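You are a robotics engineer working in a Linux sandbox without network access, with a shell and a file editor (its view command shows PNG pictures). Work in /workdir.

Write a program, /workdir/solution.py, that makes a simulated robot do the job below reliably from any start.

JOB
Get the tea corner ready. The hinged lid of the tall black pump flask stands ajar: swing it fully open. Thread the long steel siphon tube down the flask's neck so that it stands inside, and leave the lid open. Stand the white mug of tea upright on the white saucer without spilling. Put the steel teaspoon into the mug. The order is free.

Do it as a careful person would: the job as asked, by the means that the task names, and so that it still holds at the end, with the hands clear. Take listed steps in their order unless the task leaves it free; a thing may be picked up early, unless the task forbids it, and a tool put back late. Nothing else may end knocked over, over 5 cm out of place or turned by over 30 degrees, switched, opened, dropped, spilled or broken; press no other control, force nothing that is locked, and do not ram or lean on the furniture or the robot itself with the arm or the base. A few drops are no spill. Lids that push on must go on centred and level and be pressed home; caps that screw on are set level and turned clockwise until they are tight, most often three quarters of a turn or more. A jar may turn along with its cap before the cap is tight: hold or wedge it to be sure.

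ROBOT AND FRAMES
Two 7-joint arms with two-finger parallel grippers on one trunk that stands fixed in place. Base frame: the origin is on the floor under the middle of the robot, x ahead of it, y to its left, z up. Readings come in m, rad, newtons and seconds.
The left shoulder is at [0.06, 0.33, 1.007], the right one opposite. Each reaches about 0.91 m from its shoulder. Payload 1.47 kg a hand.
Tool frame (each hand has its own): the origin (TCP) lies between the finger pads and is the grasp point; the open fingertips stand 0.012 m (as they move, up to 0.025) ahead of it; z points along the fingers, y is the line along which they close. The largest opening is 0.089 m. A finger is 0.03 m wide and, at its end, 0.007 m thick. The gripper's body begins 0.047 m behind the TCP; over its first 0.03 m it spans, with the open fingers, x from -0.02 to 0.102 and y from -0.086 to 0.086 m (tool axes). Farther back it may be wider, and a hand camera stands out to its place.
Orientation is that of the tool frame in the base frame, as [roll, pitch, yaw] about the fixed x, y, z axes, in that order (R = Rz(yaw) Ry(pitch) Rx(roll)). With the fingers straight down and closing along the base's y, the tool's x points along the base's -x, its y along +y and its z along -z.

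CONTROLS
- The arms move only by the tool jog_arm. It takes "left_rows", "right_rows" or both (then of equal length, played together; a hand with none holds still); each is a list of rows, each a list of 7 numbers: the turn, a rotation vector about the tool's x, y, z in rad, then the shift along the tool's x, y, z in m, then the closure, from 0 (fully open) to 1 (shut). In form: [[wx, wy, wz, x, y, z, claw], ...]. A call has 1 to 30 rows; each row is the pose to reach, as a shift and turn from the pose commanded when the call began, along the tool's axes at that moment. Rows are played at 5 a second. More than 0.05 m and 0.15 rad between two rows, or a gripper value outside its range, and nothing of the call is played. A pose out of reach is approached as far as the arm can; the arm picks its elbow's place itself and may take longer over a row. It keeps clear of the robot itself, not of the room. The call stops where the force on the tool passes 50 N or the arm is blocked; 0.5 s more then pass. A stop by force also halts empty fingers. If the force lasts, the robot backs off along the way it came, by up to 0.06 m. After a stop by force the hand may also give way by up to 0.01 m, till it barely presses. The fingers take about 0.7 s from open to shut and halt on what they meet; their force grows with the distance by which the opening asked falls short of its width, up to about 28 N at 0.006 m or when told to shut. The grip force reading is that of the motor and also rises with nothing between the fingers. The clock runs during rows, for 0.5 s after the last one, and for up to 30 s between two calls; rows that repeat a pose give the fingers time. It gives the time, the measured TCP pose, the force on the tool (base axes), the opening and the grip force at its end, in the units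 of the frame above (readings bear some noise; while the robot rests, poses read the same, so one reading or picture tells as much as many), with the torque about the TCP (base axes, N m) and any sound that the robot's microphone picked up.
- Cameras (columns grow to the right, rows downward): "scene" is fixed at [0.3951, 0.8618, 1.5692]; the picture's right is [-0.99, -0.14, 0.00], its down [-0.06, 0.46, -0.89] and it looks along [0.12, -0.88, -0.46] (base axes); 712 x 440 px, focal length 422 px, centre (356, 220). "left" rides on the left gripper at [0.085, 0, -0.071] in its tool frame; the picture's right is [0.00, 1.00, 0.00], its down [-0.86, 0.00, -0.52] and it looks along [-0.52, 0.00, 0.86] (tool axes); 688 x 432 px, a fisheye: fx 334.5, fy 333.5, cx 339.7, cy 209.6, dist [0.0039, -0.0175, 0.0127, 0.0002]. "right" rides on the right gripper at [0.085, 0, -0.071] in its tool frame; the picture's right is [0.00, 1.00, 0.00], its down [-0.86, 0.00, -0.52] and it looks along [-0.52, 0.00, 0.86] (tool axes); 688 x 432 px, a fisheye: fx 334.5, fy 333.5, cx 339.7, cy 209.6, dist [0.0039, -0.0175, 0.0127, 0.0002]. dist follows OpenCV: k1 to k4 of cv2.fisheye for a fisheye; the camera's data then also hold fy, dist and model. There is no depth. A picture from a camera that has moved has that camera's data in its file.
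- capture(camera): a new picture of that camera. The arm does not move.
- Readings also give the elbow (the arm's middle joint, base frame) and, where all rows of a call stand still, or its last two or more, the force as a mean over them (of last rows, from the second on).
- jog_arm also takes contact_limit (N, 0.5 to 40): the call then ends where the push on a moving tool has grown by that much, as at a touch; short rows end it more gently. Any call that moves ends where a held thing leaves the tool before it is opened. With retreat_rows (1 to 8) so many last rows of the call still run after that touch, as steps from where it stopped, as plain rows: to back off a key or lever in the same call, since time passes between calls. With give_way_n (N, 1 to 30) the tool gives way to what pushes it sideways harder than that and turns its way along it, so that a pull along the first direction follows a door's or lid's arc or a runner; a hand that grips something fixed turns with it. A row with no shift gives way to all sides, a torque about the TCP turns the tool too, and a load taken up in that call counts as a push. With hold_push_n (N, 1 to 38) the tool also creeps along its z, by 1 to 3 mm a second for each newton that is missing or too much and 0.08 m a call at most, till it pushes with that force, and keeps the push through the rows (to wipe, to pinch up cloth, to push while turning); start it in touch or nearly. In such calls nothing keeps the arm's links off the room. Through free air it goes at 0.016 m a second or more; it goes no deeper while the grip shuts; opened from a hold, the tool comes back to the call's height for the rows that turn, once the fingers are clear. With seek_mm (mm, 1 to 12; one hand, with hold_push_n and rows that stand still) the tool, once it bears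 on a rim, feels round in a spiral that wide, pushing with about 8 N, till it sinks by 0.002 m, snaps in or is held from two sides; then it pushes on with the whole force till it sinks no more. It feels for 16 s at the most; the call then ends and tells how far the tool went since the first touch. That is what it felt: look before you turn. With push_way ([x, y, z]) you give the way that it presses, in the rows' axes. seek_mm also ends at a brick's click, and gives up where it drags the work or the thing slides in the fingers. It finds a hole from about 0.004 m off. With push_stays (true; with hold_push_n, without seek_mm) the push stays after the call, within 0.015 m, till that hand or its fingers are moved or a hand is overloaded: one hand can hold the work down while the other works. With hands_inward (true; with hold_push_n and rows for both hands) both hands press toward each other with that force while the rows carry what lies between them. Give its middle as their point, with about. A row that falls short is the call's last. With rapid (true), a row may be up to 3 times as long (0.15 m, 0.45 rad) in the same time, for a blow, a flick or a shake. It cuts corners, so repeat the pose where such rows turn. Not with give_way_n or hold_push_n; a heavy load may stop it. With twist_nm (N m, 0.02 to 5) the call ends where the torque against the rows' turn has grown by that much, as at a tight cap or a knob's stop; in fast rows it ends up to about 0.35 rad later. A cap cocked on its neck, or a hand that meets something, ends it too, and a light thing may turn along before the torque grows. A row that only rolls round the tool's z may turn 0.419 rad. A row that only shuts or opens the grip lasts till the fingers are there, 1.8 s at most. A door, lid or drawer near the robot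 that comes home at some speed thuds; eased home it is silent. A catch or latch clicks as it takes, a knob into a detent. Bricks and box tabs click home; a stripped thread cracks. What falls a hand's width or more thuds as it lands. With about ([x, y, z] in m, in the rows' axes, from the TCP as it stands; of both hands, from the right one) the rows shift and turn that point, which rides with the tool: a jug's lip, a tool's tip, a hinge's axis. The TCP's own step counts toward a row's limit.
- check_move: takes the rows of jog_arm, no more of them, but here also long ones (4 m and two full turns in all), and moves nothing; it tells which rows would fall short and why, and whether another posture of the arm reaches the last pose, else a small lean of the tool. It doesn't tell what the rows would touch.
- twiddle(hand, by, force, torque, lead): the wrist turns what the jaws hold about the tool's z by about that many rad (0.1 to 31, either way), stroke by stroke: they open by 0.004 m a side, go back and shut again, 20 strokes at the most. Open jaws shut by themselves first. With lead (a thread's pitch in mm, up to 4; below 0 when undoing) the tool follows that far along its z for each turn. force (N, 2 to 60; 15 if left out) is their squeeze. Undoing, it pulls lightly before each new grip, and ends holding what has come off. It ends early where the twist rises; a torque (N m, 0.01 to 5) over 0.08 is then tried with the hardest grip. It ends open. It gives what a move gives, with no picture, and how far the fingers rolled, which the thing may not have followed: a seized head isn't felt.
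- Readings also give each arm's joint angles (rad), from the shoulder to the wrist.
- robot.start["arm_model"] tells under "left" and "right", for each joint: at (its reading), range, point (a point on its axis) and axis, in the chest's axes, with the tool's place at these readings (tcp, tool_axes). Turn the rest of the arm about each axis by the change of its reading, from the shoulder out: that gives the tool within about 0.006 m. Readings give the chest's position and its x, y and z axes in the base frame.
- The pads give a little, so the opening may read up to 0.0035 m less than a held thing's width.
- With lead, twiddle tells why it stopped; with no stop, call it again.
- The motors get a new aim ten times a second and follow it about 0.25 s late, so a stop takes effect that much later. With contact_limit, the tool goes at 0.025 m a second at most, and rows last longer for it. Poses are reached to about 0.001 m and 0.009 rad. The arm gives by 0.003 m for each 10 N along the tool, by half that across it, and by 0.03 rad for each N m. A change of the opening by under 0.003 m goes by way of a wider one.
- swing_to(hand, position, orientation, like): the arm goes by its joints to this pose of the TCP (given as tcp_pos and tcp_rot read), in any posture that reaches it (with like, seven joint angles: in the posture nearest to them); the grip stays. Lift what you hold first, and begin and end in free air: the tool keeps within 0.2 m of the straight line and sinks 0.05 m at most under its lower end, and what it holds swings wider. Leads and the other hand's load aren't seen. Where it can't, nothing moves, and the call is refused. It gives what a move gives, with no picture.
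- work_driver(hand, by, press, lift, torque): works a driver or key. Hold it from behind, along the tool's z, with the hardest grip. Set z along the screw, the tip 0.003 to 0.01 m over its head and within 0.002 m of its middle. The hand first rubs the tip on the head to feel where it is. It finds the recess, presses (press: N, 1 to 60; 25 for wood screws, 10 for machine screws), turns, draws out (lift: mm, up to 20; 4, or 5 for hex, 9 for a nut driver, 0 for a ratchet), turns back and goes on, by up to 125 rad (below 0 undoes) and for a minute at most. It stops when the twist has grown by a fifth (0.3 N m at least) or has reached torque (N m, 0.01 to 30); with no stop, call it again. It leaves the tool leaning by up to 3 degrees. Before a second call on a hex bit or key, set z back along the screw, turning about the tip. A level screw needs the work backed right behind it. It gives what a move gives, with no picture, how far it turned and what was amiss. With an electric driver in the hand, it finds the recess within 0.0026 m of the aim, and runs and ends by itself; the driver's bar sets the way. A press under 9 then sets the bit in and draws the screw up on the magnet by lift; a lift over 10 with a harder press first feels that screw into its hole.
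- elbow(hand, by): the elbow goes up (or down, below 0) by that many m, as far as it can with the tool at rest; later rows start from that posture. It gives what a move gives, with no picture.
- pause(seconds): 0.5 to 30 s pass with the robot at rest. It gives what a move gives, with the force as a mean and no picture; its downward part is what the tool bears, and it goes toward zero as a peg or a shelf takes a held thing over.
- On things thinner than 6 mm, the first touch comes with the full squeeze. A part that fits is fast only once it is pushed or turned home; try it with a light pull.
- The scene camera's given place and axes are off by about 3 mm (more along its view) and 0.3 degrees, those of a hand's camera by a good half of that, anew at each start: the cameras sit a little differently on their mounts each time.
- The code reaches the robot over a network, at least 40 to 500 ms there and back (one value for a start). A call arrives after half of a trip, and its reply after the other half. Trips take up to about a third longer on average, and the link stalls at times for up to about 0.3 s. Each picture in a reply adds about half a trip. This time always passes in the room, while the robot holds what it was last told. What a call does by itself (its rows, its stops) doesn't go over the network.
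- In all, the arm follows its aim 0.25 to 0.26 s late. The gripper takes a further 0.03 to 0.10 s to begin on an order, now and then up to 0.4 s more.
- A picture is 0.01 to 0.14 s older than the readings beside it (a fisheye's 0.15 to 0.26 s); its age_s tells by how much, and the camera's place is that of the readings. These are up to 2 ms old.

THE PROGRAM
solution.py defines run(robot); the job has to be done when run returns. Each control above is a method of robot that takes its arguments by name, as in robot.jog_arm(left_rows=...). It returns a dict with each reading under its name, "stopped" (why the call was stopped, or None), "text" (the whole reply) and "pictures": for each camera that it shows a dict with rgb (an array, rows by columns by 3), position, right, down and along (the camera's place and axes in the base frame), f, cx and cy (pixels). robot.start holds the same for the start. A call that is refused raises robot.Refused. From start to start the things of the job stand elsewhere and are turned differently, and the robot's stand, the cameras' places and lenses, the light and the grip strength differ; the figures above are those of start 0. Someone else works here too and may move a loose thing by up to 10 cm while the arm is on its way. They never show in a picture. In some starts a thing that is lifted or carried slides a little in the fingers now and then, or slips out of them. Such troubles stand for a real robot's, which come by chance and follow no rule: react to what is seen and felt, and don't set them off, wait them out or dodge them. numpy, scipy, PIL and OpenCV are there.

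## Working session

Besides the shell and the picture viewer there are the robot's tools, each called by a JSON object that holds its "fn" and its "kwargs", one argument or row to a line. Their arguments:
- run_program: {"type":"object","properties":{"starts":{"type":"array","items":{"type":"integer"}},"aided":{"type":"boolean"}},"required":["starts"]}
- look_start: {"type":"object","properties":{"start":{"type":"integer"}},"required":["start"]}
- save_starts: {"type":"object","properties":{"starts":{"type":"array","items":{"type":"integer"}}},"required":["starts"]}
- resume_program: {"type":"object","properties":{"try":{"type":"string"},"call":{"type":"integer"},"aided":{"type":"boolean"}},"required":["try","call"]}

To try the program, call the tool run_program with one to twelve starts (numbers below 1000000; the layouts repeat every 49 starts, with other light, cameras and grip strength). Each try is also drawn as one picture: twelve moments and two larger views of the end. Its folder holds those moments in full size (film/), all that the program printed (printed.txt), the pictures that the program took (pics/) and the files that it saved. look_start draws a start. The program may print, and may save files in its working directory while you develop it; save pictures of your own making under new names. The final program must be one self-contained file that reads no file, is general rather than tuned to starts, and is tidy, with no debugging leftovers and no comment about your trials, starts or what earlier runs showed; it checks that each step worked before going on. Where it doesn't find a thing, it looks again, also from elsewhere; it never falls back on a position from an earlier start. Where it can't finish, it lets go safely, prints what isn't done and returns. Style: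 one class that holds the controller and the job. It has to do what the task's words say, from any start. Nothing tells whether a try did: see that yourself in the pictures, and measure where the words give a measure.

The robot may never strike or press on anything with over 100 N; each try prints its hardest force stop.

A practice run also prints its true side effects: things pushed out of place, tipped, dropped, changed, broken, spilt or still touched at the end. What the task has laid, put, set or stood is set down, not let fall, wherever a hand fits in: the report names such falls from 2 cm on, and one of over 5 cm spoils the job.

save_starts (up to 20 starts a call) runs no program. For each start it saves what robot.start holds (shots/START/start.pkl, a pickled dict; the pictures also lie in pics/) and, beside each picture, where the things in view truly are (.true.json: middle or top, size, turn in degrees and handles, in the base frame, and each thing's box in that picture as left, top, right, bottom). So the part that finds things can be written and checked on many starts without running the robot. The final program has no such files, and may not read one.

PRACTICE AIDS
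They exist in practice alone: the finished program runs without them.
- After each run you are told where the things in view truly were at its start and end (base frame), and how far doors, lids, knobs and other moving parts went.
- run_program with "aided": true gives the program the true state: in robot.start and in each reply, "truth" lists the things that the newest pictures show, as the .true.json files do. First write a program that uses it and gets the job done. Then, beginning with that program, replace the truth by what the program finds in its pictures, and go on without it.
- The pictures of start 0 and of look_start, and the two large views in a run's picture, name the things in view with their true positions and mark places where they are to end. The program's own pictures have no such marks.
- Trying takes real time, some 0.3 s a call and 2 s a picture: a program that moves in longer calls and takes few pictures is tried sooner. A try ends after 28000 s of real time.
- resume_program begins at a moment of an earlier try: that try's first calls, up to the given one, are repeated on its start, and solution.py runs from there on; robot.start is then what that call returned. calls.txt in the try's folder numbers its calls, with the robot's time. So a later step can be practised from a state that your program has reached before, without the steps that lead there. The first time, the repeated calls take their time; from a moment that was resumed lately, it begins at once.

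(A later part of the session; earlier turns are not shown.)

```bash
cd /workdir && cat dev/parts/1_core.py
```

```text
    def __init__(self, robot):
        self.robot = robot
        self.now = robot.start
        self.rng = np.random.default_rng(0)
        self.chest = np.array(self.now["chest position"], float)
        self.chain = {hand: self.read_chain(hand) for hand in HANDS}
        self.aim = {hand: self.tool(hand) for hand in HANDS}
        self.claw = {hand: 0.0 for hand in HANDS}
        self.load = {hand: np.zeros((0, 4)) for hand in HANDS}
        self.held, self.grip, self.trail = None, np.eye(4), []
        self.solids, self.places, self.frames = {}, {}, {}
        self.scenes, self.stowed = [], set()
        self.corner, self.lid = np.zeros(3), 0.0
        self.resting = {hand: True for hand in HANDS}
        self.trunk = [self.post(-0.10, 0.0, 0.035, 0.7, 1.55), self.box(-0.14, 0.01, -0.09, 0.09, 1.49, 1.60),
                      self.box(-0.17, 0.17, -0.48, 0.48, 0.0, 0.745)]

    # ---------------------------------------------------------------- geometry

    @staticmethod
    def unit(v):
        v = np.asarray(v, float)
        return v / np.linalg.norm(v, axis=-1, keepdims=True)

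    @staticmethod
    def mesh(*choices):
        """All combinations of the choices, as one flat array for each."""
        return [part.ravel() for part in np.meshgrid(*choices)]

    @staticmethod
    def bearing(angle):
        return np.stack([np.cos(angle), np.sin(angle), np.zeros_like(angle, float)], -1)

    @staticmethod
    def pose(place=(0, 0, 0), axes=np.eye(3)):
        """4 x 4 poses from places and rotation matrices."""
        place = np.asarray(place, float)
        T = np.zeros(np.broadcast_shapes(place.shape[:-1], axes.shape[:-2]) + (4, 4))
        T[..., :3, :3], T[..., :3, 3], T[..., 3, 3] = axes, place, 1
        return T

    @staticmethod
    def spin(axis, angle):
        """Rotation matrices about unit axes."""
        turn = np.asarray(angle, float)[..., None] * axis
        return Rotation.from_rotvec(turn.reshape(-1, 3)).as_matrix().reshape(turn.shape + (3,))

    @classmethod
    def facing(cls, heading, pitch, roll=0.0):
        """Tool axes with the fingers at this heading and pitch below level; at no roll the camera is beneath."""
        return cls.spin(Z, heading) @ cls.spin(Y, np.asarray(pitch) + np.pi / 2) @ cls.spin(Z, roll)

    @staticmethod
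    def shifted(T, by):
        T = np.array(T, float)
        T[..., :3, 3] += by
        return T

    @staticmethod
    def carry(T, points):
        """Points of a pose's own frame, in the base frame."""
        return np.asarray(points, float) @ np.swapaxes(T[..., :3, :3], -1, -2) + (
            T[..., None, :3, 3] if T.ndim > 2 else T[:3, 3])

    @staticmethod
    def apart(A, B):
        """Distance and angle between two poses."""
        cosine = (np.trace(A[:3, :3].T @ B[:3, :3]) - 1) / 2
        return np.linalg.norm(A[:3, 3] - B[:3, 3]), np.arccos(np.clip(cosine, -1, 1))

    @classmethod
    def between(cls, A, B, count):
        """Evenly spaced poses after A, ending at B."""
        turn = Rotation.from_matrix(A[:3, :3].T @ B[:3, :3]).as_rotvec()
        part = np.arange(1, count + 1)[:, None] / count
        poses = np.tile(np.eye(4), (count, 1, 1))
        poses[:, :3, :3] = A[:3, :3] @ Rotation.from_rotvec(part * turn).as_matrix()
        poses[:, :3, 3] = A[:3, 3] + part * (B[:3, 3] - A[:3, 3])
        return poses

    @classmethod
    def trace(cls, poses, step, turn):
        """The way through these poses in short steps, without its first pose."""
        parts = []
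        for A, B in zip(poses[:-1], poses[1:]):
            distance, angle = cls.apart(A, B)
            parts.append(cls.between(A, B, int(np.ceil(max(distance / step, angle / turn, 1.0) - 1e-6))))
        return np.concatenate(parts)

    def climb(self, score, rows, spread, rounds, brood, shrink=0.8):
        """Betters each row of parameters by random steps that shrink; gives the rows and their scores, best first."""
        rows, values, each = np.array(rows, float), score(rows), np.arange(len(rows))
        for k in range(rounds):
            steps = self.rng.normal(0, 1, (len(rows), brood, rows.shape[1])) * self.rng.uniform(0.2, 1.2, (brood, 1))
            tries = rows[:, None] + steps * spread * shrink ** k
            scores = score(tries.reshape(-1, rows.shape[1])).reshape(len(rows), brood)
            better = scores.max(1) > values
            rows[better], values[better] = tries[each, scores.argmax(1)][better], scores.max(1)[better]
        order = np.argsort(-values)
        return rows[order], values[order]

    # ---------------------------------------------------------------- solids to keep clear of

    @classmethod
    def box(cls, x0, x1, y0, y1, z0, z1, frame=np.eye(4)):
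        low, high = np.array([x0, y0, z0]), np.array([x1, y1, z1])
        return frame @ cls.pose((low + high) / 2), (high - low) / 2, None

    @classmethod
    def post(cls, x, y, radius, z0, z1, frame=np.eye(4), bore=None):
        middle = 0.0 if bore is None else (radius + bore) / 2
        return frame @ cls.pose((x, y, (z0 + z1) / 2)), np.array([radius - middle, (z1 - z0) / 2]), middle

    @staticmethod
    def gap(solids, centres, radii):
        """For each group of balls, the distance to the nearest solid, up to FAR."""
        groups = np.ascontiguousarray(centres.reshape(-1, *centres.shape[-2:]).T, np.float32)
        radii, least = np.float32(radii)[:, None], np.full(groups.shape[2], FAR)
        low, high = (groups - radii).min(1).T - FAR, (groups + radii).max(1).T + FAR
        for frame, half, middle in solids:
            extent = np.abs(frame[:3, :3]) @ (half if middle is None else half[[0, 0, 1]] + (middle, middle, 0))
            near = ((low < frame[:3, 3] + extent) & (high > frame[:3, 3] - extent)).all(1)
            if near.any():
                x, y, z = np.float32(frame[:3, :3].T) @ (groups[..., near].reshape(3, -1) - np.float32(frame[:3, 3:]))
                sides = (x, y, z) if middle is None else (np.sqrt(x * x + y * y) - float(middle), z)
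                parts = [np.abs(side) - float(size) for side, size in zip(sides, half)]
                outside = np.sqrt(sum(np.maximum(part, 0) ** 2 for part in parts))
                gaps = (outside + np.minimum(np.maximum.reduce(parts), 0)).reshape(len(radii), -1) - radii
                least[near] = np.minimum(least[near], gaps.min(0))
        return least.reshape(centres.shape[:-2])

    def scenery(self, skip=()):
        return [solid for name, solids in self.solids.items() if name not in skip for solid in solids]

    @classmethod
    def build(cls, shape, frame=np.eye(4)):
        return [(cls.box if len(sizes) == 6 else cls.post)(*sizes, frame) for sizes in shape]

    # ---------------------------------------------------------------- the arms' model

    def read_chain(self, hand):
        """The arm's joint lines, tool pose and balls with all joints at zero."""
        model = self.now["arm_model"][hand]
        lines = np.stack([np.c_[self.unit(model["axis"]), np.zeros(7)], np.c_[model["point"] + self.chest, np.ones(7)]], 2)
        links = self.links(self.twists(lines), -np.array([model["at"]]))[0]
        tool = self.pose(model["tcp"] + self.chest, Rotation.from_matrix(np.transpose(model["tool_axes"])).as_matrix())
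        lines = links @ lines
        return SimpleNamespace(
            lines=lines, twists=self.twists(lines), tool=links[6] @ tool, range=np.array(model["range"]),
            base=lines[0, :3, 1], shoulder=lines[1, :3, 1],
            balls=lines[0, :3, 1] + ARM_BALLS[:, 1:4] * (1, 1 if hand == "right" else -1, 1))

    @staticmethod
    def twists(lines):
        twists = np.zeros((len(lines), 4, 4))
        twists[:, :3, :3] = np.cross(np.eye(3), lines[:, None, :3, 0])
        twists[:, :3, 3] = np.cross(lines[:, :3, 1], lines[:, :3, 0])
        return twists

    @staticmethod
    def links(twists, q):
        """How far each link has moved from the posture of these twists, for rows of joint angles."""
        terms = np.stack([np.broadcast_to(np.eye(4), twists.shape), twists, twists @ twists], 1).reshape(7, 3, 16)
        links = (np.stack([np.ones_like(q.T), np.sin(q.T), 1 - np.cos(q.T)], 2) @ terms).reshape(7, -1, 4, 4)
        for k in range(1, 7):
            links[k] = links[k - 1] @ links[k]
        return np.swapaxes(links, 0, 1)

    def tool_at(self, hand, q):
        return self.links(self.chain[hand].twists, q)[:, 6] @ self.chain[hand].tool

    def solve(self, hand, q, goals, rounds):
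        """Joint angles for the goals by least joint motion, as the arm itself finds them, and which are met."""
        chain, q, unmet = self.chain[hand], q.copy(), np.arange(len(q))
        for k in range(rounds + 1):
            links = self.links(chain.twists, q[unmet])
            tool = links[:, 6] @ chain.tool
            turn = goals[unmet, :3, :3] @ np.swapaxes(tool[:, :3, :3], 1, 2)
            axis = (turn - np.swapaxes(turn, 1, 2))[:, [2, 0, 1], [1, 2, 0]]
            sine = np.linalg.norm(axis, axis=1) + 1e-12
            angle = np.arctan2(sine, np.trace(turn, axis1=1, axis2=2) - 1)
            error = np.c_[goals[unmet, :3, 3] - tool[:, :3, 3], axis * (angle / sine)[:, None]]
            off = np.linalg.norm(error, axis=1) > 5e-4
            unmet = unmet[off]
            if k == rounds or not len(unmet):
                return q, np.bincount(unmet, minlength=len(q)) == 0
            axes, points = np.moveaxis(links[off, :, :3] @ chain.lines, -1, 0)
            Jt = np.concatenate([np.cross(axes, tool[off, None, :3, 3] - points), axes], 2)
            step = (Jt @ np.linalg.solve(np.swapaxes(Jt, 1, 2) @ Jt + 2e-4 * np.eye(6), error[off, :, None]))[..., 0]
            step *= np.minimum(1, 0.5 / (np.abs(step).max(1, keepdims=True) + 1e-9))
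            q[unmet] = np.clip(q[unmet] + step, *chain.range.T)

    def follow(self, hand, q, ways):
        """The postures that arms starting at q pass through along their ways, and which ways can be followed."""
        postures, good = [], np.ones(len(q), bool)
        for k in range(ways.shape[1]):
            after, met = self.solve(hand, q, ways[:, k], 5)
            good &= met & (np.abs(after - q).max(1) < 0.6)
            q = after
            postures.append(q)
        return np.stack(postures, 1), good

    def slack(self, hand, q):
        """How far the joints are from their ends, and the elbow from being stretched."""
        limits = self.chain[hand].range
        return np.minimum(np.minimum(q - limits[:, 0], limits[:, 1] - q).min(-1), q[..., 3] - 0.50)

    def spare_reach(self, poses, hands=HANDS):
        """Roughly how much farther than to these tool poses the nearest of these hands could reach."""
        wrists = poses[..., :3, 3] - 0.246 * poses[..., :3, 2]
        return 0.71 - np.min([np.linalg.norm(wrists - self.chain[hand].shoulder, axis=-1) for hand in hands], 0)

    @staticmethod
    def fingertip(opening):
        """How far the fingertips stand ahead of the TCP at this opening."""
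        return np.sqrt(0.055 ** 2 - (opening / 2 - 0.009) ** 2) - 0.0295

    def finger_balls(self, opening):
        tip, half, part = self.fingertip(opening), opening / 2, max(opening, 0.0) / WIDEST
        balls = [(x, half + 0.0035, tip - back, 0.0045) for x, back in
                 ((-0.011, 0.004), (0, 0.004), (0.011, 0.004), (-0.011, 0.014), (0.011, 0.014))]
        balls += [(x, half + 0.007, tip - back, 0.009) for x in (-0.007, 0.007) for back in (0.022, 0.036)]
        knuckle = np.array([0, 0.043 + 0.034 * part ** 0.75, -0.040 - 0.028 * part ** 1.6, 0.012])
        balls += [knuckle, (knuckle + (0, half + 0.007, tip - 0.046, 0.014)) / 2]
        return np.concatenate([np.array(balls) * (1, side, 1, 1) for side in (-1, 1)])

    def bare_balls(self, opening):
        return np.concatenate([HAND_BALLS, self.finger_balls(opening)])

    def hand_balls(self, hand):
        return np.concatenate([self.bare_balls(self.opening(hand)), self.load[hand]])

    def hand_gap(self, poses, balls, solids):
        return self.gap(solids, self.carry(poses, balls[:, :3]), balls[:, 3])

    def arm_balls(self, hand, q):
        chain = self.chain[hand]
        links = self.links(chain.twists, q)
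        moved = links[:, ARM_BALLS[:, 0].astype(int), :3]
        return (moved[..., :3] @ chain.balls[..., None])[..., 0] + moved[..., 3], links[:, 6] @ chain.tool

    @staticmethod
    def ball_gap(centres, radii, others, other_radii):
        """For each group of balls, the distance to the nearest of the other balls."""
        centres, others = np.float32(centres), np.float32(others)
        gaps = centres @ np.swapaxes(-2 * others, -1, -2)
        gaps += (centres ** 2).sum(-1)[..., None] + 1e-5
        gaps += (others ** 2).sum(-1)[..., None, :]
        return (np.sqrt(gaps, out=gaps) - np.float32(radii[:, None] + other_radii)).min((1, 2))

    def arm_gap(self, hand, q, balls, solids, alone=False):
        """The arm's least distance to the solids, and that of arm and hand to the robot itself."""
        arm, tool = self.arm_balls(hand, q)
        grip, upper = self.carry(tool, balls[:, :3]), ARM_BALLS[:, 0] < 4
        centres, radii = np.concatenate([arm, grip], 1), np.r_[ARM_BALLS[:, 4], balls[:, 3]]
        columns = [self.post(*chain.base[:2], 0.065, 0.7, 1.06) for chain in self.chain.values()]
        body = [self.gap(self.trunk, centres, radii) - 0.01, self.gap(columns, centres[:, 5:], radii[5:]),
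                self.ball_gap(grip, balls[:, 3], arm[:, upper], ARM_BALLS[upper, 4]),
                self.ball_gap(grip[:, :1], balls[:1, 3], arm[:, ~upper], ARM_BALLS[~upper, 4]) + 0.01]
        if not alone:
            other = self.other(hand)
            (far,), (far_tool,) = self.arm_balls(other, self.joints(other)[None])
            far_grip = self.hand_balls(other)
            body.append(self.ball_gap(centres, radii, np.r_[far, self.carry(far_tool, far_grip[:, :3])],
                                      np.r_[ARM_BALLS[:, 4], far_grip[:, 3]]))
        return np.minimum(self.gap(solids, arm, ARM_BALLS[:, 4]), np.minimum.reduce(body) - 0.015)

    # ---------------------------------------------------------------- planning

    def rate(self, hand, along, balls, alone=False):
        """The worth of runs of postures, from the room and the joint travel that they leave, and which are safe."""
        room = self.arm_gap(hand, along.reshape(-1, 7), balls, self.scenery(), alone).reshape(along.shape[:2]).min(1)
        slack = self.slack(hand, along).min(1)
        return np.minimum(room, 0.035) / 0.035 + np.minimum(slack, 0.35) / 0.35, (room > 0.003) & (slack > 0.04)

    def postures(self, hand, ways, balls, alone=False):
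        """First postures from which the arm can follow these tool ways: the ways' indices, postures and worths."""
        limits, seeds = self.chain[hand].range, int(np.clip(1200 // max(len(ways), 1), 8, 200))
        q = self.rng.uniform(limits[:, 0] * 0.8, limits[:, 1] * 0.8, (len(ways), seeds, 7))
        q[:, :seeds // 2] = self.joints(hand) + self.rng.normal(0, 0.5, (len(ways), seeds // 2, 7))
        q[:, 0] = self.joints(hand)
        index = np.repeat(np.arange(len(ways)), seeds)
        q, met = self.solve(hand, q.reshape(-1, 7), ways[index, 0], 25)
        met &= self.slack(hand, q) > 0.04
        met[met] = self.rate(hand, q[met, None], balls, alone)[1]
        along, good = self.follow(hand, q[met], ways[index[met]])
        index, along = index[met][good], along[good]
        worth, safe = self.rate(hand, along, balls, alone)
        return index[safe], along[safe, 0], worth[safe]

    def routes(self, hand, goals, bends, ways, balls):
        """Tool routes toward the goal postures, with their worths and which are safe.

        A row of bends bows a route in joint space, and shifts the tool early, midway and late.
        """
        start, own, part = self.joints(hand), self.hand_balls(hand), np.linspace(0, 1, 41)
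        done = np.interp(part, (0, 0.12, 0.88, 1), (0, 0.04, 0.96, 1))[:, None]
        q = start + done * (goals[:, None] - start) + np.sin(np.pi * done) * bends[:, None, :7]
        shifts = np.array([np.interp(part, (0, 0.15, 0.5, 0.85, 1), knot) for knot in np.eye(5)[1:4]]).T
        poses = self.shifted(self.tool_at(hand, q.reshape(-1, 7)).reshape(len(goals), -1, 4, 4),
                             0.15 * shifts @ bends[:, 7:].reshape(-1, 3, 3))
        gaps, places = self.hand_gap(poses, own, self.scenery()), poses[..., :3, 3]
        need = np.minimum.reduce([np.full(gaps.shape, 0.022)] + [
            np.minimum(gaps[:, [end]] - 0.003, 0.010) + 0.06 * np.linalg.norm(places - places[:, [end]], axis=-1)
            for end in (0, -1)])
        lack = np.maximum(need - gaps, 0)
        along, good = self.follow(hand, np.tile(start, (len(goals), 1)), np.concatenate([poses[:, 1:], ways[:, 1:]], 1))
        (going, clear), (there, safe) = self.rate(hand, along[:, 3:39:2], own), self.rate(hand, along[:, 39:], balls)
        worth = (there + 0.4 * (going - 2) - 0.1 * np.linalg.norm(np.diff(along[:, :40], axis=1), axis=-1).sum(1)
                 - 30 * lack.max(1) - 100 * lack.mean(1) - 1.0 * ~good)
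        if len(self.load[hand]):
            x, y, z = np.moveaxis(self.carry(poses, self.load[hand][:1, :3])[:, :, 0] - self.corner, -1, 0)
            overboard = np.maximum(0.08 - x, 0) + np.maximum(y - 0.7, 0)
            worth -= 30 * overboard.mean(1) + 5 * np.maximum(z - np.maximum(z[:, :1], z[:, -1:]), 0).mean(1)
        return poses[:, 1:], worth, good & clear & safe & ~lack.any(1)

    def plan(self, hand, ways, merit, balls):
        """Picks one of the tool ways and breeds a free route to its start: (way's index, route), or None."""
        balls, best, bred = self.hand_balls(hand) if balls is None else balls, None, []
        index, goals, hope = self.postures(hand, ways, balls)
        merit = merit[index]
        hope = hope + merit - 0.1 * np.linalg.norm(goals - self.joints(hand), axis=1)
        order = np.argsort(-hope)
        backs = np.zeros((len(order), 16))
        backs[:, 7:10], backs[:, 13:] = -0.3 * self.aim[hand][:3, 2], -0.5 * ways[index, 0, :3, 2]
        tries = [(goal, backs[goal] * back) for goal in order[:32] for back in (0, 1)]
        for generation in range(20 if len(order) else 0):
            picked, bends = (np.array(part) for part in zip(*tries))
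            routes, worth, safe = self.routes(hand, goals[picked], bends, ways[index[picked]], balls)
            worth += merit[picked]
            k = np.argmax(worth + 1000 * safe)
            if safe[k] and (best is None or worth[k] > best[0]):
                best = worth[k], index[picked[k]], routes[k]
            if best and best[0] > hope.max() - 0.3 - 0.15 * generation:
                break
            bred = sorted(bred + list(zip(worth + safe, tries)), key=lambda entry: -entry[0])[:12]
            tries = [(goal, bend + self.rng.normal(0, spread, 16) * (self.rng.random(16) < 0.5))
                     for _, (goal, bend) in bred for spread in (0.1, 0.2, 0.3, 0.5)]
            tries += [(goal, backs[goal] + self.rng.normal(0, 0.3, 16)) for goal in self.rng.choice(order[:200], 16)]
        return best and best[1:]

    # ---------------------------------------------------------------- readings and moves

    @staticmethod
    def other(hand):
        return "left" if hand == "right" else "right"

    def tool(self, hand):
        return self.pose(self.now[hand + "_tcp_pos"], Rotation.from_euler("xyz", self.now[hand + "_tcp_rot"]).as_matrix())

    def joints(self, hand):
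        return np.array(self.now[hand + "_joint angles"], float)

    def opening(self, hand):
        return float(self.now[hand + "_opening"])

    def settle(self, hand, reply, aim):
        """Takes a move's readings; tells whether the hand got where it was sent."""
        self.now = reply
        self.resting[hand] = False
        distance, angle = self.apart(aim, self.tool(hand))
        close = not reply["stopped"] and distance < 0.004 and angle < 0.03
        self.aim[hand] = aim if close else self.tool(hand)
        if len(self.load[hand]) and self.claw[hand] == 1 and self.opening(hand) < 0.001:
            raise Trouble(f"the {self.release(hand)} slipped out of the fingers")
        return not reply["stopped"] and distance < 0.012 and angle < 0.08

    def jog(self, hand, poses, step=0.03, turn=0.12, **options):
        """Moves the tool straight from pose to pose; tells whether it arrived without a stop."""
        way = self.trace([self.aim[hand], *poses], step, turn)
        for part in np.array_split(way, int(np.ceil(len(way) / 30))):
            own = np.linalg.inv(self.aim[hand]) @ part
            rows = np.c_[Rotation.from_matrix(own[:, :3, :3]).as_rotvec(), own[:, :3, 3],
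                         np.full(len(own), self.claw[hand])]
            arrived = self.settle(hand, self.robot.jog_arm(**{hand + "_rows": rows.tolist()}, **options), part[-1])
            if len(self.load[hand]):
                self.trail += list(part[:1 + np.argmin([sum(self.apart(pose, self.aim[hand])) for pose in part])])
            if not arrived:
                return False
        return True

    def set_fingers(self, hand, opening):
        claw = float(np.clip(1 - opening / WIDEST, 0, 1))
        if claw != self.claw[hand]:
            self.claw[hand] = claw
            self.jog(hand, [self.aim[hand]] * 2)

    def move(self, hand, poses, step=0.03, turn=0.12):
        if not self.jog(hand, poses, step, turn):
            raise Trouble(f"the {hand} hand did not get where it was sent ({self.now['stopped'] or 'out of reach'})")

    def travel(self, hand, route):
        """Follows a planned route, gently with a load, leaving out poses that lie too close together."""
        kept, (step, turn) = [self.aim[hand]], (0.025, 0.1) if len(self.load[hand]) else (0.04, 0.13)
        for pose, after in zip(route[:-1], route[1:]):
            distance, angle = self.apart(kept[-1], after)
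            if distance > step or angle > turn:
                kept.append(pose)
        self.move(hand, kept[1:] + [route[-1]], step, turn)

    def ease(self, hand, poses, limit, step=0.005):
        """Moves the tool slowly and stops at a touch; tells how far short of the last pose it ends."""
        self.jog(hand, poses, step, 0.05, contact_limit=limit)
        return self.apart(self.aim[hand], poses[-1])[0]

    def prospects(self, hand, ways, balls):
        """Each way's worth for this hand if the other arm makes room; -inf where it cannot follow."""
        best = np.full(len(ways), -np.inf)
        index, _, worth = self.postures(hand, ways, balls, alone=True)
        np.maximum.at(best, index, worth)
        return best

    def bring(self, hand, ways, merit, purpose, balls=None):
        """Brings this hand to the start of one of the ways; gives the way's index."""
        found = self.plan(hand, ways, merit, balls)
        if not found:
            raise NoWay(f"no safe way found {purpose}")
        self.travel(hand, found[1])
        return found[0]

    def approach(self, ways, merits, opening, purpose):
        """Brings either hand to the start of one of the ways, by their merits for each; gives the hand and the way's index."""
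        balls = self.bare_balls(opening)
        worth = {hand: np.max(merits[hand] + self.prospects(hand, ways, balls), initial=-np.inf) - 0.3 * self.resting[hand]
                 for hand in merits}
        for hand in sorted(worth, key=worth.get, reverse=True):
            if np.isfinite(worth[hand]):
                if not self.held:
                    self.rest(self.other(hand))
                if opening < self.opening(hand):
                    self.set_fingers(hand, opening)
                usable = np.flatnonzero(np.isfinite(merits[hand]))
                with suppress(NoWay):
                    k = self.bring(hand, ways[usable], merits[hand][usable], purpose, balls)
                    self.set_fingers(hand, opening)
                    return hand, usable[k]
        raise NoWay(f"no safe way found {purpose}")

    def rest(self, hand):
        """Parks a hand on its own side, off the counter."""
        if self.resting[hand]:
            return
        rand, side = self.rng.uniform, 1 if hand == "left" else -1
        places = rand((0.05, 0.3, 1.05), (0.32, 0.65, 1.3), (200, 3)) * (1, side, 1)
        poses = self.pose(places, self.facing(rand(-np.pi, np.pi, 200), rand(1.2, np.pi / 2, 200)))
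        poses = poses[self.hand_gap(poses, self.hand_balls(hand), self.scenery()) > 0.04]
        with suppress(NoWay):
            self.bring(hand, poses[:, None], 8 * np.minimum(self.corner[0] - 0.12 - poses[:, 0, 3], 0), "to rest")
            self.resting[hand] = True
```

```bash
cd /workdir && cat dev/parts/2a_sight.py dev/parts/2b_things.py
```

```text
    # ---------------------------------------------------------------- pictures

    @staticmethod
    def project(view, points):
        """Pixels of points in the base frame; those behind the camera fall outside the picture."""
        x, y, z = np.moveaxis((np.asarray(points, float) - view.position) @ view.axes.T, -1, 0)
        if view.dist is None:
            scale = 1 / np.maximum(z, 1e-3)
        else:
            off = np.sqrt(x * x + y * y) + 1e-9
            angle = np.minimum(np.arctan2(off, z), 1.5)
            scale = angle * np.polyval(np.r_[view.dist[::-1], 1], angle ** 2) / off
        return np.stack([view.cx + view.f * scale * x, view.cy + view.fy * scale * y], -1)

    @staticmethod
    def sample(image, pixels):
        """The image's values at these pixels, zero outside it."""
        flat = pixels.reshape(-1, 2)
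        rows = np.zeros((len(flat) // 1024 + 1, 1024, 2), np.float32)
        rows.reshape(-1, 2)[:len(flat)] = np.clip(flat, -9, 9999)
        values = cv2.remap(image, rows, None, cv2.INTER_LINEAR).reshape((-1,) + image.shape[2:])
        return values[:len(flat)].reshape(pixels.shape[:-1] + image.shape[2:])

    @staticmethod
    def blur(image, sigma):
        return cv2.GaussianBlur(image, (0, 0), sigma)

    @classmethod
    def slopes(cls, shade, sigma):
        shade = cls.blur(shade, sigma)
        return cv2.Sobel(shade, -1, 1, 0, scale=0.125), cv2.Sobel(shade, -1, 0, 1, scale=0.125)

    def cover(self, view, centres, radii):
        """The pixels that these balls cover."""
        mask = np.zeros(view.shade.shape, np.uint8)
        turn = np.arange(16)[:, None] * np.pi / 8
        for centre, radius in zip(centres, radii):
            ray = centre - view.position
            distance = np.linalg.norm(ray)
            if ray @ view.axes[2] > 0.3 * distance and distance > 1.2 * radius:
                side = self.unit(np.cross(ray, view.axes[0]))
                rim = np.cos(turn) * side + np.sin(turn) * np.cross(ray / distance, side)
                outline = self.project(view, centre + rim * radius * distance / np.sqrt(distance ** 2 - radius ** 2))
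                cv2.fillConvexPoly(mask, np.round(outline).astype(np.int32), 1)
        return mask > 0

    def read_picture(self, picture):
        """A picture with its camera, its measures of edge and speckle, and the pixels that the robot leaves free."""
        rgb = picture["rgb"].astype(np.float32)
        view = SimpleNamespace(
            rgb=rgb, shade=np.log(rgb.mean(2) + 10), position=np.array(picture["position"]),
            axes=np.array([picture["right"], picture["down"], picture["along"]]), f=picture["f"],
            fy=picture.get("fy", picture["f"]), cx=picture["cx"], cy=picture["cy"],
            dist=np.array(picture["dist"]) if picture.get("model") == "fisheye" else None)
        gx, gy = self.slopes(view.shade, 0.8)
        view.slope = np.dstack([gx, gy])
        xx, yy, xy = (self.blur(part, 2.5) for part in (gx * gx, gy * gy, gx * gy))
        weakest = np.maximum((xx + yy) / 2 - np.hypot((xx - yy) / 2, xy), 0)
        view.speckle = weakest / (weakest + 0.012 ** 2)
        rows, columns = np.indices(view.shade.shape)
        hidden = (view.dist is not None) & (np.hypot(columns - view.cx, rows - view.cy) > 1.0 * view.f)
        for hand in HANDS:
            balls = self.hand_balls(hand)
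            hidden = hidden | self.cover(view, self.arm_balls(hand, self.joints(hand)[None])[0][0], ARM_BALLS[:, 4])
            hidden |= self.cover(view, self.carry(self.tool(hand), balls[:, :3]), balls[:, 3] + 0.002)
        view.free = cv2.erode(np.uint8(~hidden), np.ones((5, 5), np.uint8), borderValue=0).astype(np.float32)
        return view

    def capture(self, camera):
        return self.read_picture(self.robot.capture(camera=camera)["pictures"][camera])

    def look(self, points, own, distance, slope, avoid=()):
        """Takes a picture of these points with an empty hand's camera, if possible not from toward the places to avoid."""
        rand, count, target = self.rng.uniform, 4000, np.mean(points, 0)
        hands = [hand for hand in HANDS if not len(self.load[hand])]
        axes = self.facing(rand(-np.pi, np.pi, count), rand(*slope, count), rand(-np.pi, np.pi, count))
        places = target - axes[..., 2] * rand(*distance, (count, 1))
        poses = self.pose(places, axes @ self.spin(Y, CAMERA_SQUINT)) @ self.pose(-CAMERA_AT)
        free = self.hand_gap(poses, self.bare_balls(WIDEST), self.scenery()) > 0.04
        free &= self.spare_reach(poses, hands) > 0.02
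        poses, places, axes = poses[free], places[free], axes[free]
        rays = points - places[:, None]
        x, y, z = np.moveaxis(rays @ axes, -1, 0)
        lines = points[:, None] - rays[:, :, None] * np.linspace(0.15, 0.9, 12)[:, None]
        clear = self.gap(self.scenery([*own, "counter"]), lines, np.full(12, 0.01)) > 0
        merit = 5 * np.mean(clear & (np.abs(x) < 0.42 * z) & (np.abs(y) < z), 1)
        for place in avoid:
            merit += 2 * np.minimum(np.linalg.norm(axes[..., 2] - self.unit(target - place), axis=1), 0.9)
        best = np.argsort(-merit)[:120]
        return self.capture(self.approach(poses[best, None], dict.fromkeys(hands, merit[best]), WIDEST, "to look")[0])

    @classmethod
    def grid(cls, xs, ys, z=0.0):
        return np.stack(np.broadcast_arrays(xs[None, :], ys[:, None], z), -1)

    def rod_match(self, view, points, radius):
        """How well the view shows both edges of a rod along each row of points: 1 at best, 0 by chance."""
        side = radius * self.unit(np.cross(points[:, -1:] - points[:, :1], points - view.position))
        pixels = self.project(view, np.stack([points - side, points + side]))
        slope = self.sample(view.slope, pixels)
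        power, across = (slope ** 2).sum(-1), (slope * self.unit(pixels[1] - pixels[0])).sum(-1) ** 2
        return ((2 * across - power) / (power + 0.015 ** 2)).min(0).mean(-1)

    # ---------------------------------------------------------------- finding the kitchen

    def find_room(self, views):
        """Places the kitchen where its granite shows speckle and the wall, sink and cupboards next to it do not."""
        points, signs = [], []
        for start, end, inward, outward in GRANITE_BORDERS:
            for point in np.linspace(start, end, 14):
                for way, sign in ((inward, 1), (outward, -1)):
                    points += [point + np.multiply(way, depth) for depth in (0.004, 0.010, 0.018, 0.028, 0.045)]
                    signs += [sign] * 5
        points, signs = np.array(points), np.array(signs)
        best = np.array([0.35, -0.60, 0.0])
        for reach, step in ((0.45, 0.0125), (0.02, 0.002)):
            span = np.arange(-reach, reach + step / 2, step)
            corners = best + self.grid(span[np.abs(span) < 0.25], span).reshape(-1, 3)
            score = 0
            for view in views:
                sharp = np.clip(0.5 / np.linalg.norm(best + points - view.position, axis=1), 0, 1)
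                pixels = self.project(view, corners[:, None] + points)
                score = score + self.sample((view.speckle - 0.5) * view.free, pixels) @ (signs * sharp)
            best = corners[np.argmax(score)]
        self.corner = best + (0.004, -0.003, 0)
        self.solids = {name: self.build(shape, self.pose(self.corner)) for name, shape in ROOM.items()}

    # ---------------------------------------------------------------- finding things on the counter

    def from_above(self, view):
        """The view as seen straight down from its place, with measures of how each spot differs from granite."""
        origin, height = self.corner + (-0.2, -0.12, COUNTER), view.position[2] - COUNTER
        pixels = self.project(view, origin + self.grid(np.arange(720) * PIXEL, np.arange(960) * PIXEL))
        rgb, free = np.log(self.sample(self.blur(view.rgb, 0.6), pixels) + 10), self.sample(view.free, pixels)
        cx, cy = (view.position - origin)[:2] / PIXEL
        plan = SimpleNamespace(position=view.position, axes=np.array([X, Y, -Z]), f=height / PIXEL, fy=height / PIXEL,
                               cx=cx, cy=cy, dist=None, free=cv2.erode(free, np.ones((3, 3))))
        plan.detail = np.linalg.norm(np.gradient(pixels, axis=0), axis=-1).astype(np.float32)
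        plan.detail = np.minimum(plan.detail, np.linalg.norm(np.gradient(pixels, axis=1), axis=-1).astype(np.float32))
        granite = np.zeros(free.shape, bool)
        granite[100:700, 165:520] = free[100:700, 165:520] > 0.9
        granite &= plan.detail >= np.median(plan.detail[granite]) if granite.any() else False
        if granite.sum() < 2000:
            granite[:], plan.free[:] = True, 0
        shade, blue = rgb.mean(2), rgb[..., 2] - rgb[..., 0]
        gx, gy = self.slopes(shade, 0.7)
        power = gx * gx + gy * gy
        scale = power + np.median(power[granite]) + 1e-6
        shade, blue = shade - np.median(shade[granite]), blue - np.median(blue[granite])
        glint = np.clip((shade - self.blur(shade, 10) + 1.5 * (blue - self.blur(blue, 10)) - 0.4) / 0.4, 0, 1)
        plan.fields = {"edge": np.dstack([gy * gy - gx * gx, -2 * gx * gy]) / (scale + np.median(power[granite]))[..., None],
                       "plain": 1 - 2 * power / scale, "light": np.clip(shade / 0.35, -1, 1),
                       "dark": np.clip(-shade / 0.7, -1, 1),
                       "glint": cv2.dilate(glint * plan.free, cv2.getStructuringElement(cv2.MORPH_ELLIPSE, (15, 15)))}
        return plan

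    def outline(self, view, solids):
        """The pixels that these solids cover."""
        mask, turn = np.zeros(view.free.shape, np.uint8), self.bearing(np.arange(16) * np.pi / 8)
        for frame, half, middle in solids:
            rim = np.array(self.mesh((-1, 1), (-1, 1), (0,))).T * half if middle is None else turn * (half[0] + middle)
            corners = self.carry(frame, np.r_[rim - half[-1] * Z, rim + half[-1] * Z])
            corners[:, 2] = np.minimum(corners[:, 2], view.position[2] - 0.02)
            cv2.fillConvexPoly(mask, cv2.convexHull(np.round(self.project(view, corners)).astype(np.int32)), 1)
        return mask

    def weigh(self, plan, name, smear=0.0):
        """A plan's measures, weighted by how well this thing would be seen at each spot."""
        hidden = [solid for other in HIDERS.get(name, ()) for solid in self.solids.get(other, [])]
        weight = plan.free * np.minimum(plan.detail, 1) * (1 - cv2.dilate(self.outline(plan, hidden), np.ones((7, 7))))
        fields = {kind: (field.T * weight.T).T.copy() for kind, field in plan.fields.items()} | {"seen": weight}
        if smear:
            fields = {kind: self.blur(field, smear / PIXEL) for kind, field in fields.items()}
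        return plan, fields

    def match(self, seen, frames, marks):
        """How well the weighed plans bear out a thing's marks at each of these poses."""
        frames, total = np.float32(frames), np.zeros(len(frames))
        turns = frames[:, :3, :3].transpose(1, 0, 2)
        for kind, rows in marks.items():
            rows = np.float32(rows)
            places, (tx, ty, tz) = turns @ rows[:, :3].T + frames[:, :3, 3].T[..., None], turns @ rows[:, 3:6].T
            for plan, fields in seen:
                x, y, z = places - np.float32(plan.position)[:, None, None]
                if kind == "edge":
                    nx, ny, nz = ty * z - tz * y, tz * x - tx * z, tx * y - ty * x
                    out = rows[:, 6] / np.sqrt(nx * nx + ny * ny + nz * nz + 1e-8)
                    x, y, z = x + out * nx, y + out * ny, z + out * nz
                scale = np.float32(plan.f) / np.maximum(-z, 1e-3)
                values = self.sample(fields[kind], np.stack([x * scale + float(plan.cx), y * scale + float(plan.cy)], -1))
                if kind == "edge":
                    values = ((values[..., 0] * (ny * ny - nx * nx) - 2 * values[..., 1] * nx * ny)
                              / (nx * nx + ny * ny + 0.02 * z * z))
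                total += values @ rows[:, 7]
        return total

    @classmethod
    def marks(cls, *strokes):
        """A thing's marks, by kind, from strokes: (kind, weight, points along it, distance of a tube's outline)."""
        marks = {}
        for kind, weight, points, *sides in strokes:
            points = np.array(points, float)
            along = cls.unit(np.gradient(points, axis=0)) if kind == "edge" else 0 * points
            for side in (-sides[0], sides[0]) if sides else (0,):
                rest = np.tile([side, weight / len(points) / (1 + len(sides))], (len(points), 1))
                marks[kind] = np.r_[marks.get(kind, np.zeros((0, 8))), np.c_[points, along, rest]]
        spots = marks["edge"][::4, :7]
        return marks | {"seen": np.c_[spots, np.full(len(spots), -CHANCE / len(spots))]}

    @classmethod
    def ring(cls, radius, z, count):
        return cls.bearing((np.arange(count) + 0.5) * 2 * np.pi / count) * radius + z * Z

    def look_of(self, name):
        """What a thing looks like, in its own frame."""
        ring, line = self.ring, np.linspace
        if name == "saucer":
            return self.marks(("edge", 1.2, ring(.0805, .0195, 48)), ("plain", 0.25, ring(.07, .018, 16)),
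                              ("light", 0.15, ring(.073, .019, 16)), ("light", -0.2, ring(.087, .019, 16)))
        if name == "mug":
            return self.marks(("edge", 0.65, ring(.038, .088, 40)), ("edge", 0.1, ring(.0345, .088, 24)),
                              ("light", 0.1, ring(.0365, .089, 20)), ("edge", 0.45, MUG_HANDLE, .006),
                              ("light", 0.05, MUG_HANDLE), ("dark", 0.1, ring(.015, .045, 6)),
                              ("edge", 0.2, ring(.037, .004, 20)))
        if name == "spoon":
            along = line(-.066, .018, 16)
            handle = np.c_[along, 0 * along, np.interp(along, (-.068, -.045, 0, .02), (.001, .002, .01, .012))]
            bowl = ring(np.array([.022, .014, 0]), .008, 20)
            return self.marks(("edge", 0.15, handle[:8], .0038), ("edge", 0.2, handle[8:], .0025),
                              ("edge", 0.45, bowl + .047 * X), ("light", 0.15, handle), ("edge", -0.2, handle, .009),
                              ("dark", 0.25, np.r_[handle[::2] + .006 * Y, handle[::2] - .006 * Y]),
                              ("dark", 0.25, bowl[::2] * (1.25, 1.25, 1) + .047 * X),
                              ("edge", -0.15, line(-.11 * X, -.078 * X, 6), .003),
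                              ("glint", 0.06, [(.04, 0, .005), (.055, 0, .005)]),
                              ("glint", -0.4, bowl[::2] * (2.2, 2.2, 1) + .047 * X))
        tube = line(-.04 * Z, -.206 * Z, 20)
        return self.marks(("edge", 0.8, tube, .004), ("plain", 0.1, tube[::2]), ("dark", 0.25, ring(.016, .002, 8)),
                          ("dark", 0.1, line(.008 * Z, .024 * Z, 3)), ("edge", 0.2, ring(.0235, .005, 16)),
                          ("edge", 0.2, ring(.0235, -.016, 16)), ("edge", 0.15, line(-.004 * Z, .004 * Z, 3), .0235),
                          ("edge", -0.25, line(-.216 * Z, -.245 * Z, 5), .004), ("edge", -0.2, tube[::2], .011),
                          ("edge", -0.15, line(.04 * Z, .07 * Z, 5), .004))

    def standing(self, name, rows):
        """Poses of a thing that rests on the counter, or of the mug on the saucer, from rows of x, y and heading."""
        places = np.c_[rows[:, :2], np.full(len(rows), COUNTER)]
        if name == "mug" and "saucer" in self.places:
            places[np.linalg.norm(rows[:, :2] - self.places["saucer"][:2], axis=1) < 0.1, 2] += SAUCER_FLOOR
        frames = self.pose(places, self.spin(Z, rows[:, 2]))
        return frames @ self.pose(*SIPHON_LYING) if name == "siphon" else frames

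    def search(self, name, plans, known=None):
        """The best place for a thing, as x, y and heading, and how like the thing it looks there (about 1 at best).

        With a known place, only its surroundings are searched and it has the benefit of the doubt.
        """
        marks, count = self.look_of(name), {"saucer": 1, "mug": 12}.get(name, 60)
        blurred, sharp = ([self.weigh(plan, name, smear) for plan in plans] for smear in (0.002, 0.0))

        def score(rows):
            favour = 0 if known is None else 0.15 * np.exp(-(((rows - known) / (0.01, 0.01, 0.15)) ** 2).sum(1))
            return self.match(sharp, self.standing(name, rows), marks) + favour

        places = self.grid(np.arange(0.0, 0.5, 0.005), np.arange(0.0, 0.76, 0.005)).reshape(-1, 3) + self.corner
        if known is not None:
            places = places[np.linalg.norm(places[:, :2] - known[:2], axis=1) < 0.125]
        rows = np.c_[np.repeat(places[:, :2], count, 0), np.tile(np.arange(count) * 2 * np.pi / count, len(places))]
        for every, keep in ((3, 20000), (1, 1500)):
            few = {kind: part[::every] * np.r_[np.ones(7), len(part) / len(part[::every])] for kind, part in marks.items()}
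            scores = np.concatenate([self.match(blurred, self.standing(name, part), few)
                                     for part in np.array_split(rows, len(rows) // 4000 + 1)])
            rows = rows[np.argsort(-scores)[:keep]]
        rows = rows[np.sort(np.unique(np.round(rows / (0.015, 0.015, 0.3)), axis=0, return_index=True)[1])[:40]]
        rows = rows if known is None else np.r_[rows, [known] * 4]
        rows, values = self.climb(score, rows, (0.003, 0.003, 3.0 / count if count > 1 else 0.0), 12, 16)
        self.rivals = rows, values
        frame = self.standing(name, rows[:1])
        chance = self.match(sharp, frame, {"seen": marks["seen"]})[0]
        return rows[0], (self.match(sharp, frame, marks)[0] - chance) / max(-chance / CHANCE, 0.7)

    def in_sight(self, name, plan):
        """How much of a thing a plan would show at its noted place."""
        return -self.match([self.weigh(plan, name)], self.frames[name][None], {"seen": self.look_of(name)["seen"]})[0] / CHANCE
```

```bash
cd /workdir && cat dev/parts/2c_flask.py dev/parts/2d_track.py dev/parts/3a_take.py
```

```text
    # ---------------------------------------------------------------- finding the flask

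    def flask_shapes(self):
        """The convex parts of the flask, from the farthest to the nearest: (whether it is black, its corners)."""
        turned = [np.concatenate([self.ring(*ring, 20) for ring in rings]) for rings in FLASK_RINGS]
        mirrored = [np.r_[half, np.multiply(half, (1, -1, 1))] for half in FLASK_HALVES]
        return mirrored[:3] + turned[:3] + mirrored[3:] + [part + 0.0686 * X for part in turned[3:]]

    def darkness(self, view, smear):
        """A measure whose sum is highest over a dark patch that a lighter ground surrounds."""
        gx, gy = self.slopes(view.shade, smear)
        size = np.sqrt(gx * gx + gy * gy + (0.06 / smear) ** 2)
        outflow = cv2.Sobel(gx / size, -1, 1, 0, scale=0.125) + cv2.Sobel(gy / size, -1, 0, 1, scale=0.125)
        usual = np.median(view.shade[view.free > 0])
        dark = np.clip((usual - 0.5 - view.shade) / 0.3, -1, 1)
        distance = np.linalg.norm(self.corner + (0.3, 0.3, 1.1) - view.position)
        return view, (outflow + dark * np.float32(20 * max(distance, 0.3) / view.f)) * view.free

    def flask_match(self, seen, rows, parts=range(10)):
        """How well the views bear out the flask's outline for rows of x, y, heading and lid angle."""
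        frames, shapes = self.pose(rows[:, :3] * (1, 1, 0), self.spin(Z, rows[:, 2])), self.flask_shapes()
        lids = frames @ self.pose(HINGE, self.spin(-Y, rows[:, 3]))
        corners, total = [self.carry(lids if k > 6 else frames, shapes[k]) for k in parts], np.zeros(len(rows))
        for view, evidence in seen:
            outlines = [np.clip(self.project(view, points), -900, 1500) for points in corners]
            low = np.clip(np.min([part.min(1) for part in outlines], 0), 0, evidence.shape[::-1]).astype(int)
            high = np.clip(np.max([part.max(1) for part in outlines], 0) + 2, 0, evidence.shape[::-1]).astype(int)
            outlines = [np.int32(np.round(8 * (part - low[:, None]))) for part in outlines]
            for n in np.flatnonzero((high > low).all(1)):
                patch = evidence[low[n, 1]:high[n, 1], low[n, 0]:high[n, 0]]
                mask = np.zeros(patch.shape, np.uint8)
                for k, outline in zip(parts, outlines):
                    cv2.fillConvexPoly(mask, cv2.convexHull(outline[n]), int(k != 4), cv2.LINE_8, 3)
                total[n] += cv2.mean(patch, mask)[0] * cv2.countNonZero(mask)
        return total

    def search_flask(self, views, finest):
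        """The flask's x, y, heading and lid angle that fit the views, last of all the finest, and a score: over 1 if it is there."""
        rough, sharp = [self.darkness(view, 2.5) for view in views], [self.darkness(view, 1.0) for view in finest]
        places = self.grid(np.arange(0.05, 0.5, 0.015), np.arange(0.05, 0.72, 0.015)).reshape(-1, 3) + self.corner
        rows = np.c_[places, np.zeros(len(places))]
        rows = rows[np.argsort(-self.flask_match(rough, rows, (3, 4, 5)))[:8]]
        rows = self.climb(lambda rows: self.flask_match(rough, rows, (3, 4, 5)), rows, (.012, .012, 0, 0), 6, 6)[0]
        rows = rows[np.sort(np.unique(np.round(rows / 0.03), axis=0, return_index=True)[1])[:3]]
        place, heading, lid = self.mesh(np.arange(len(rows)), np.arange(24) * np.pi / 12, (0.6, 1.1, LID_OPEN))
        rows = np.c_[rows[place, :2], heading, lid]
        rows = rows[np.argsort(-self.flask_match(rough, rows))[:10]]
        rows = self.climb(lambda rows: self.flask_match(rough, rows), rows, (.007, .007, .12, .15), 7, 8)[0]
        rows = np.r_[rows[:3], np.c_[rows[:2, :3], [LID_OPEN] * 2]]
        rows, values = self.climb(lambda rows: self.flask_match(sharp, rows), rows, (.004, .004, .05, .05), 10, 12)
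        return rows[0], values[0] / sum(view.f / np.linalg.norm(view.position - (*rows[0, :2], 1.1)) for view in finest)

    # ---------------------------------------------------------------- keeping track of the things

    def hinge(self, angle):
        return self.frames["flask"] @ self.pose(HINGE, self.spin(-Y, angle))

    def note_flask(self, row):
        frame = self.frames["flask"] = self.pose(row[:3] * (1, 1, 0), self.spin(Z, row[2]))
        self.lid = row[3]
        self.solids["flask"] = self.build(FLASK, frame) + [self.post(0, 0, 0.068, 1.14, 1.176, frame, bore=0.059)]
        self.solids["lid"] = self.build(LID, self.hinge(self.lid))

    def note(self, name, row):
        self.places[name], self.frames[name] = row, self.standing(name, row[None])[0]
        self.solids[name] = self.build(SHAPES[name], self.frames[name])
        self.stowed.discard(name)

    def watch(self):
        self.scenes.append(self.capture("scene"))
        return self.scenes[-1]

    def look_over(self, spot):
        points = self.corner + (*spot, COUNTER + 0.02) + self.grid(np.linspace(-.13, .13, 3), np.linspace(-.17, .17, 3))
        return self.from_above(self.look(points.reshape(-1, 3), ["unseen", *SHAPES], (0.3, 0.38), (1.0, np.pi / 2)))

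    def look_at(self, name, row, plans=()):
        points = self.carry(self.standing(name, row[None])[0], self.look_of(name)["seen"][:, :3])
        own, nearest = ["unseen", name] + ["saucer"] * (name == "mug"), 0.24 if name == "siphon" else 0.2
        return self.from_above(self.look(points, own, (nearest, nearest + 0.07), (1.1, np.pi / 2),
                                         [plan.position for plan in plans]))

    def find_flask(self):
        """Looks at the flask, best from a side, until it is seen as it was expected."""
        views = []
        for _ in range(4):
            flask, lid = self.frames["flask"], self.lid
            points = np.r_[self.carry(flask, [(0, 0, 1.05), (.13, 0, 1.15), (0, 0, 1.17), (-.1, 0, 1.1)]),
                           self.carry(self.hinge(lid), [(.19, 0, 0), (.07, 0, .04)])]
            avoid = [*self.carry(flask, [(.3, 0, 1.3), (-.3, 0, 1.3)]), *(view.position for view in views)]
            scene = self.watch()
            views = views[-1:] + [self.look(points, ["flask", "lid", "siphon", "unseen"], (0.3, 0.42), (0, 0.8), avoid)]
            row, score = self.search_flask([scene, *views], views)
            if score > 1:
                self.note_flask(row)
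                distance, angle = self.apart(flask, self.frames["flask"])
                if distance < 0.012 and angle < 0.12 and abs(self.lid - lid) < LID_SLACK:
                    return
        raise Trouble("the flask cannot be made out")

    def find(self, name):
        """Looks for a thing where it was last seen, then all over the counter, and notes its place."""
        self.watch()
        best, place = LIKELY, None
        for spot in [None] * (name in self.places) + SPOTS:
            with suppress(NoWay):
                row, likeness = self.search(name, [self.look_over(spot)]) if spot else (self.places[name], SURE)
                plans = []
                while likeness > LIKELY and len(plans) < 2:
                    aimed = row
                    plans.append(self.look_at(name, aimed, plans))
                    row, likeness = self.search(name, plans)
                    if likeness > SURE and np.linalg.norm(row[:2] - aimed[:2]) < 0.04:
                        return self.note(name, row)
                if likeness > best:
                    best, place = likeness, row
        if place is None:
            raise Lost(f"the {name} is nowhere to be seen")
        return self.note(name, place)

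    def confirm(self, name):
        """Makes sure that the scene camera shows no change where a thing stands."""
        earlier, view = self.scenes[::-1], self.watch()
        area = self.outline(view, self.solids[name]) > 0
        for before in earlier:
            both = area & (view.free * before.free > 0)
            if both.sum() > 0.3 * area.sum():
                if np.corrcoef(view.slope[both].ravel(), before.slope[both].ravel())[0, 1] < 0.4:
                    raise Trouble(f"the {name} has been moved")
                return

    def check(self, name, hand):
        """Looks at a thing that the hand has come close to, and betters its place."""
        if name == "flask":
            return self.confirm(name)
        known, plan = self.places[name], self.from_above(self.capture(hand))
        row, likeness = self.search(name, [plan], known)
        near = np.linalg.norm(row[:2] - known[:2]) < 0.012
        if likeness > SURE:
            return self.note(name, np.r_[row[:2], known[2]] if near and name == "mug" else row)
        if not (near and likeness > CHANCE) and self.in_sight(name, plan) > 0.5:
            raise Trouble(f"the {name} is no longer where it was")

    def follow_shift(self, name, planned, way):
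        """The way moved along with a thing that is close to where the way was planned for."""
        distance, angle = self.apart(planned, self.frames[name])
        if distance > 0.015 or angle > 0.2:
            raise Trouble(f"the {name} has been moved")
        return self.frames[name] @ np.linalg.inv(planned) @ way

    # ---------------------------------------------------------------- taking and letting go

    def backing(self, poses, *distances):
        """Ways that lie these distances behind the tool poses."""
        return np.stack([poses @ self.pose(-distance * Z) for distance in distances], -3)

    def take(self, hand, name, way, widths):
        """Feels along the way with an eye on the thing and shuts the fingers; backs out unless they hold such a width."""
        opening, planned, passed = WIDEST * (1 - self.claw[hand]), self.frames[name], []
        try:
            for pose in way[1:]:
                passed.insert(0, self.aim[hand])
                self.check(name, hand)
                if self.ease(hand, [self.follow_shift(name, planned, pose)], 4, step=0.004) > 0.007:
                    raise Trouble(f"something is in the way to the {name}")
            self.set_fingers(hand, 0.0)
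            if not widths[0] < self.opening(hand) < widths[1]:
                raise Trouble(f"the fingers missed the {name}")
            self.trail = [self.aim[hand]]
        except Trouble:
            self.set_fingers(hand, opening)
            self.jog(hand, passed, step=0.015)
            raise

    def hold(self, hand, name, frame, balls):
        """Notes that a thing with this pose now rides in the hand, midway between the fingers."""
        inside = np.linalg.inv(self.aim[hand]) @ frame
        inside[1, 3] = 0
        self.held, self.grip = name, np.linalg.inv(inside)
        self.load[hand] = np.c_[self.carry(inside, balls[:, :3]), balls[:, 3]]
        self.solids.pop(name, None)

    def release(self, hand):
        """Notes that the held thing now rests under the hand; gives its name."""
        name, frame = self.held, self.aim[hand] @ np.linalg.inv(self.grip)
        ahead = frame[:, 2 if name == "siphon" else 0]
        self.note(name, np.array([frame[0, 3], frame[1, 3], np.arctan2(ahead[1], ahead[0])]))
        self.held, self.load[hand] = None, np.zeros((0, 4))
        return name

    def let_go(self, hand, opening, way):
        """Opens the fingers and backs off as in the way's last step, a little higher if the hand catches."""
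        self.set_fingers(hand, opening)
        self.scenes = []
        if self.held:
            self.release(hand)
        away = self.aim[hand] @ np.linalg.inv(way[-2]) @ way[-1]
        if self.ease(hand, [away], 3) > 0.01:
            self.ease(hand, self.shifted([self.aim[hand], away], 0.012 * Z), 3)

    def put_back(self, hand):
        """Carries the held thing back the way it came and sets it down."""
        floor = self.trail[0][2, 3]
        self.jog(hand, [self.aim[hand]] + [pose for pose in self.trail[::-1] if pose[2, 3] > floor + 0.015])
        self.ease(hand, [self.shifted(self.aim[hand], (floor - 0.003 - self.aim[hand][2, 3]) * Z)], 3, step=0.003)
        self.let_go(hand, self.opening(hand) + 0.016, self.backing(self.aim[hand], 0.0, 0.06))
```

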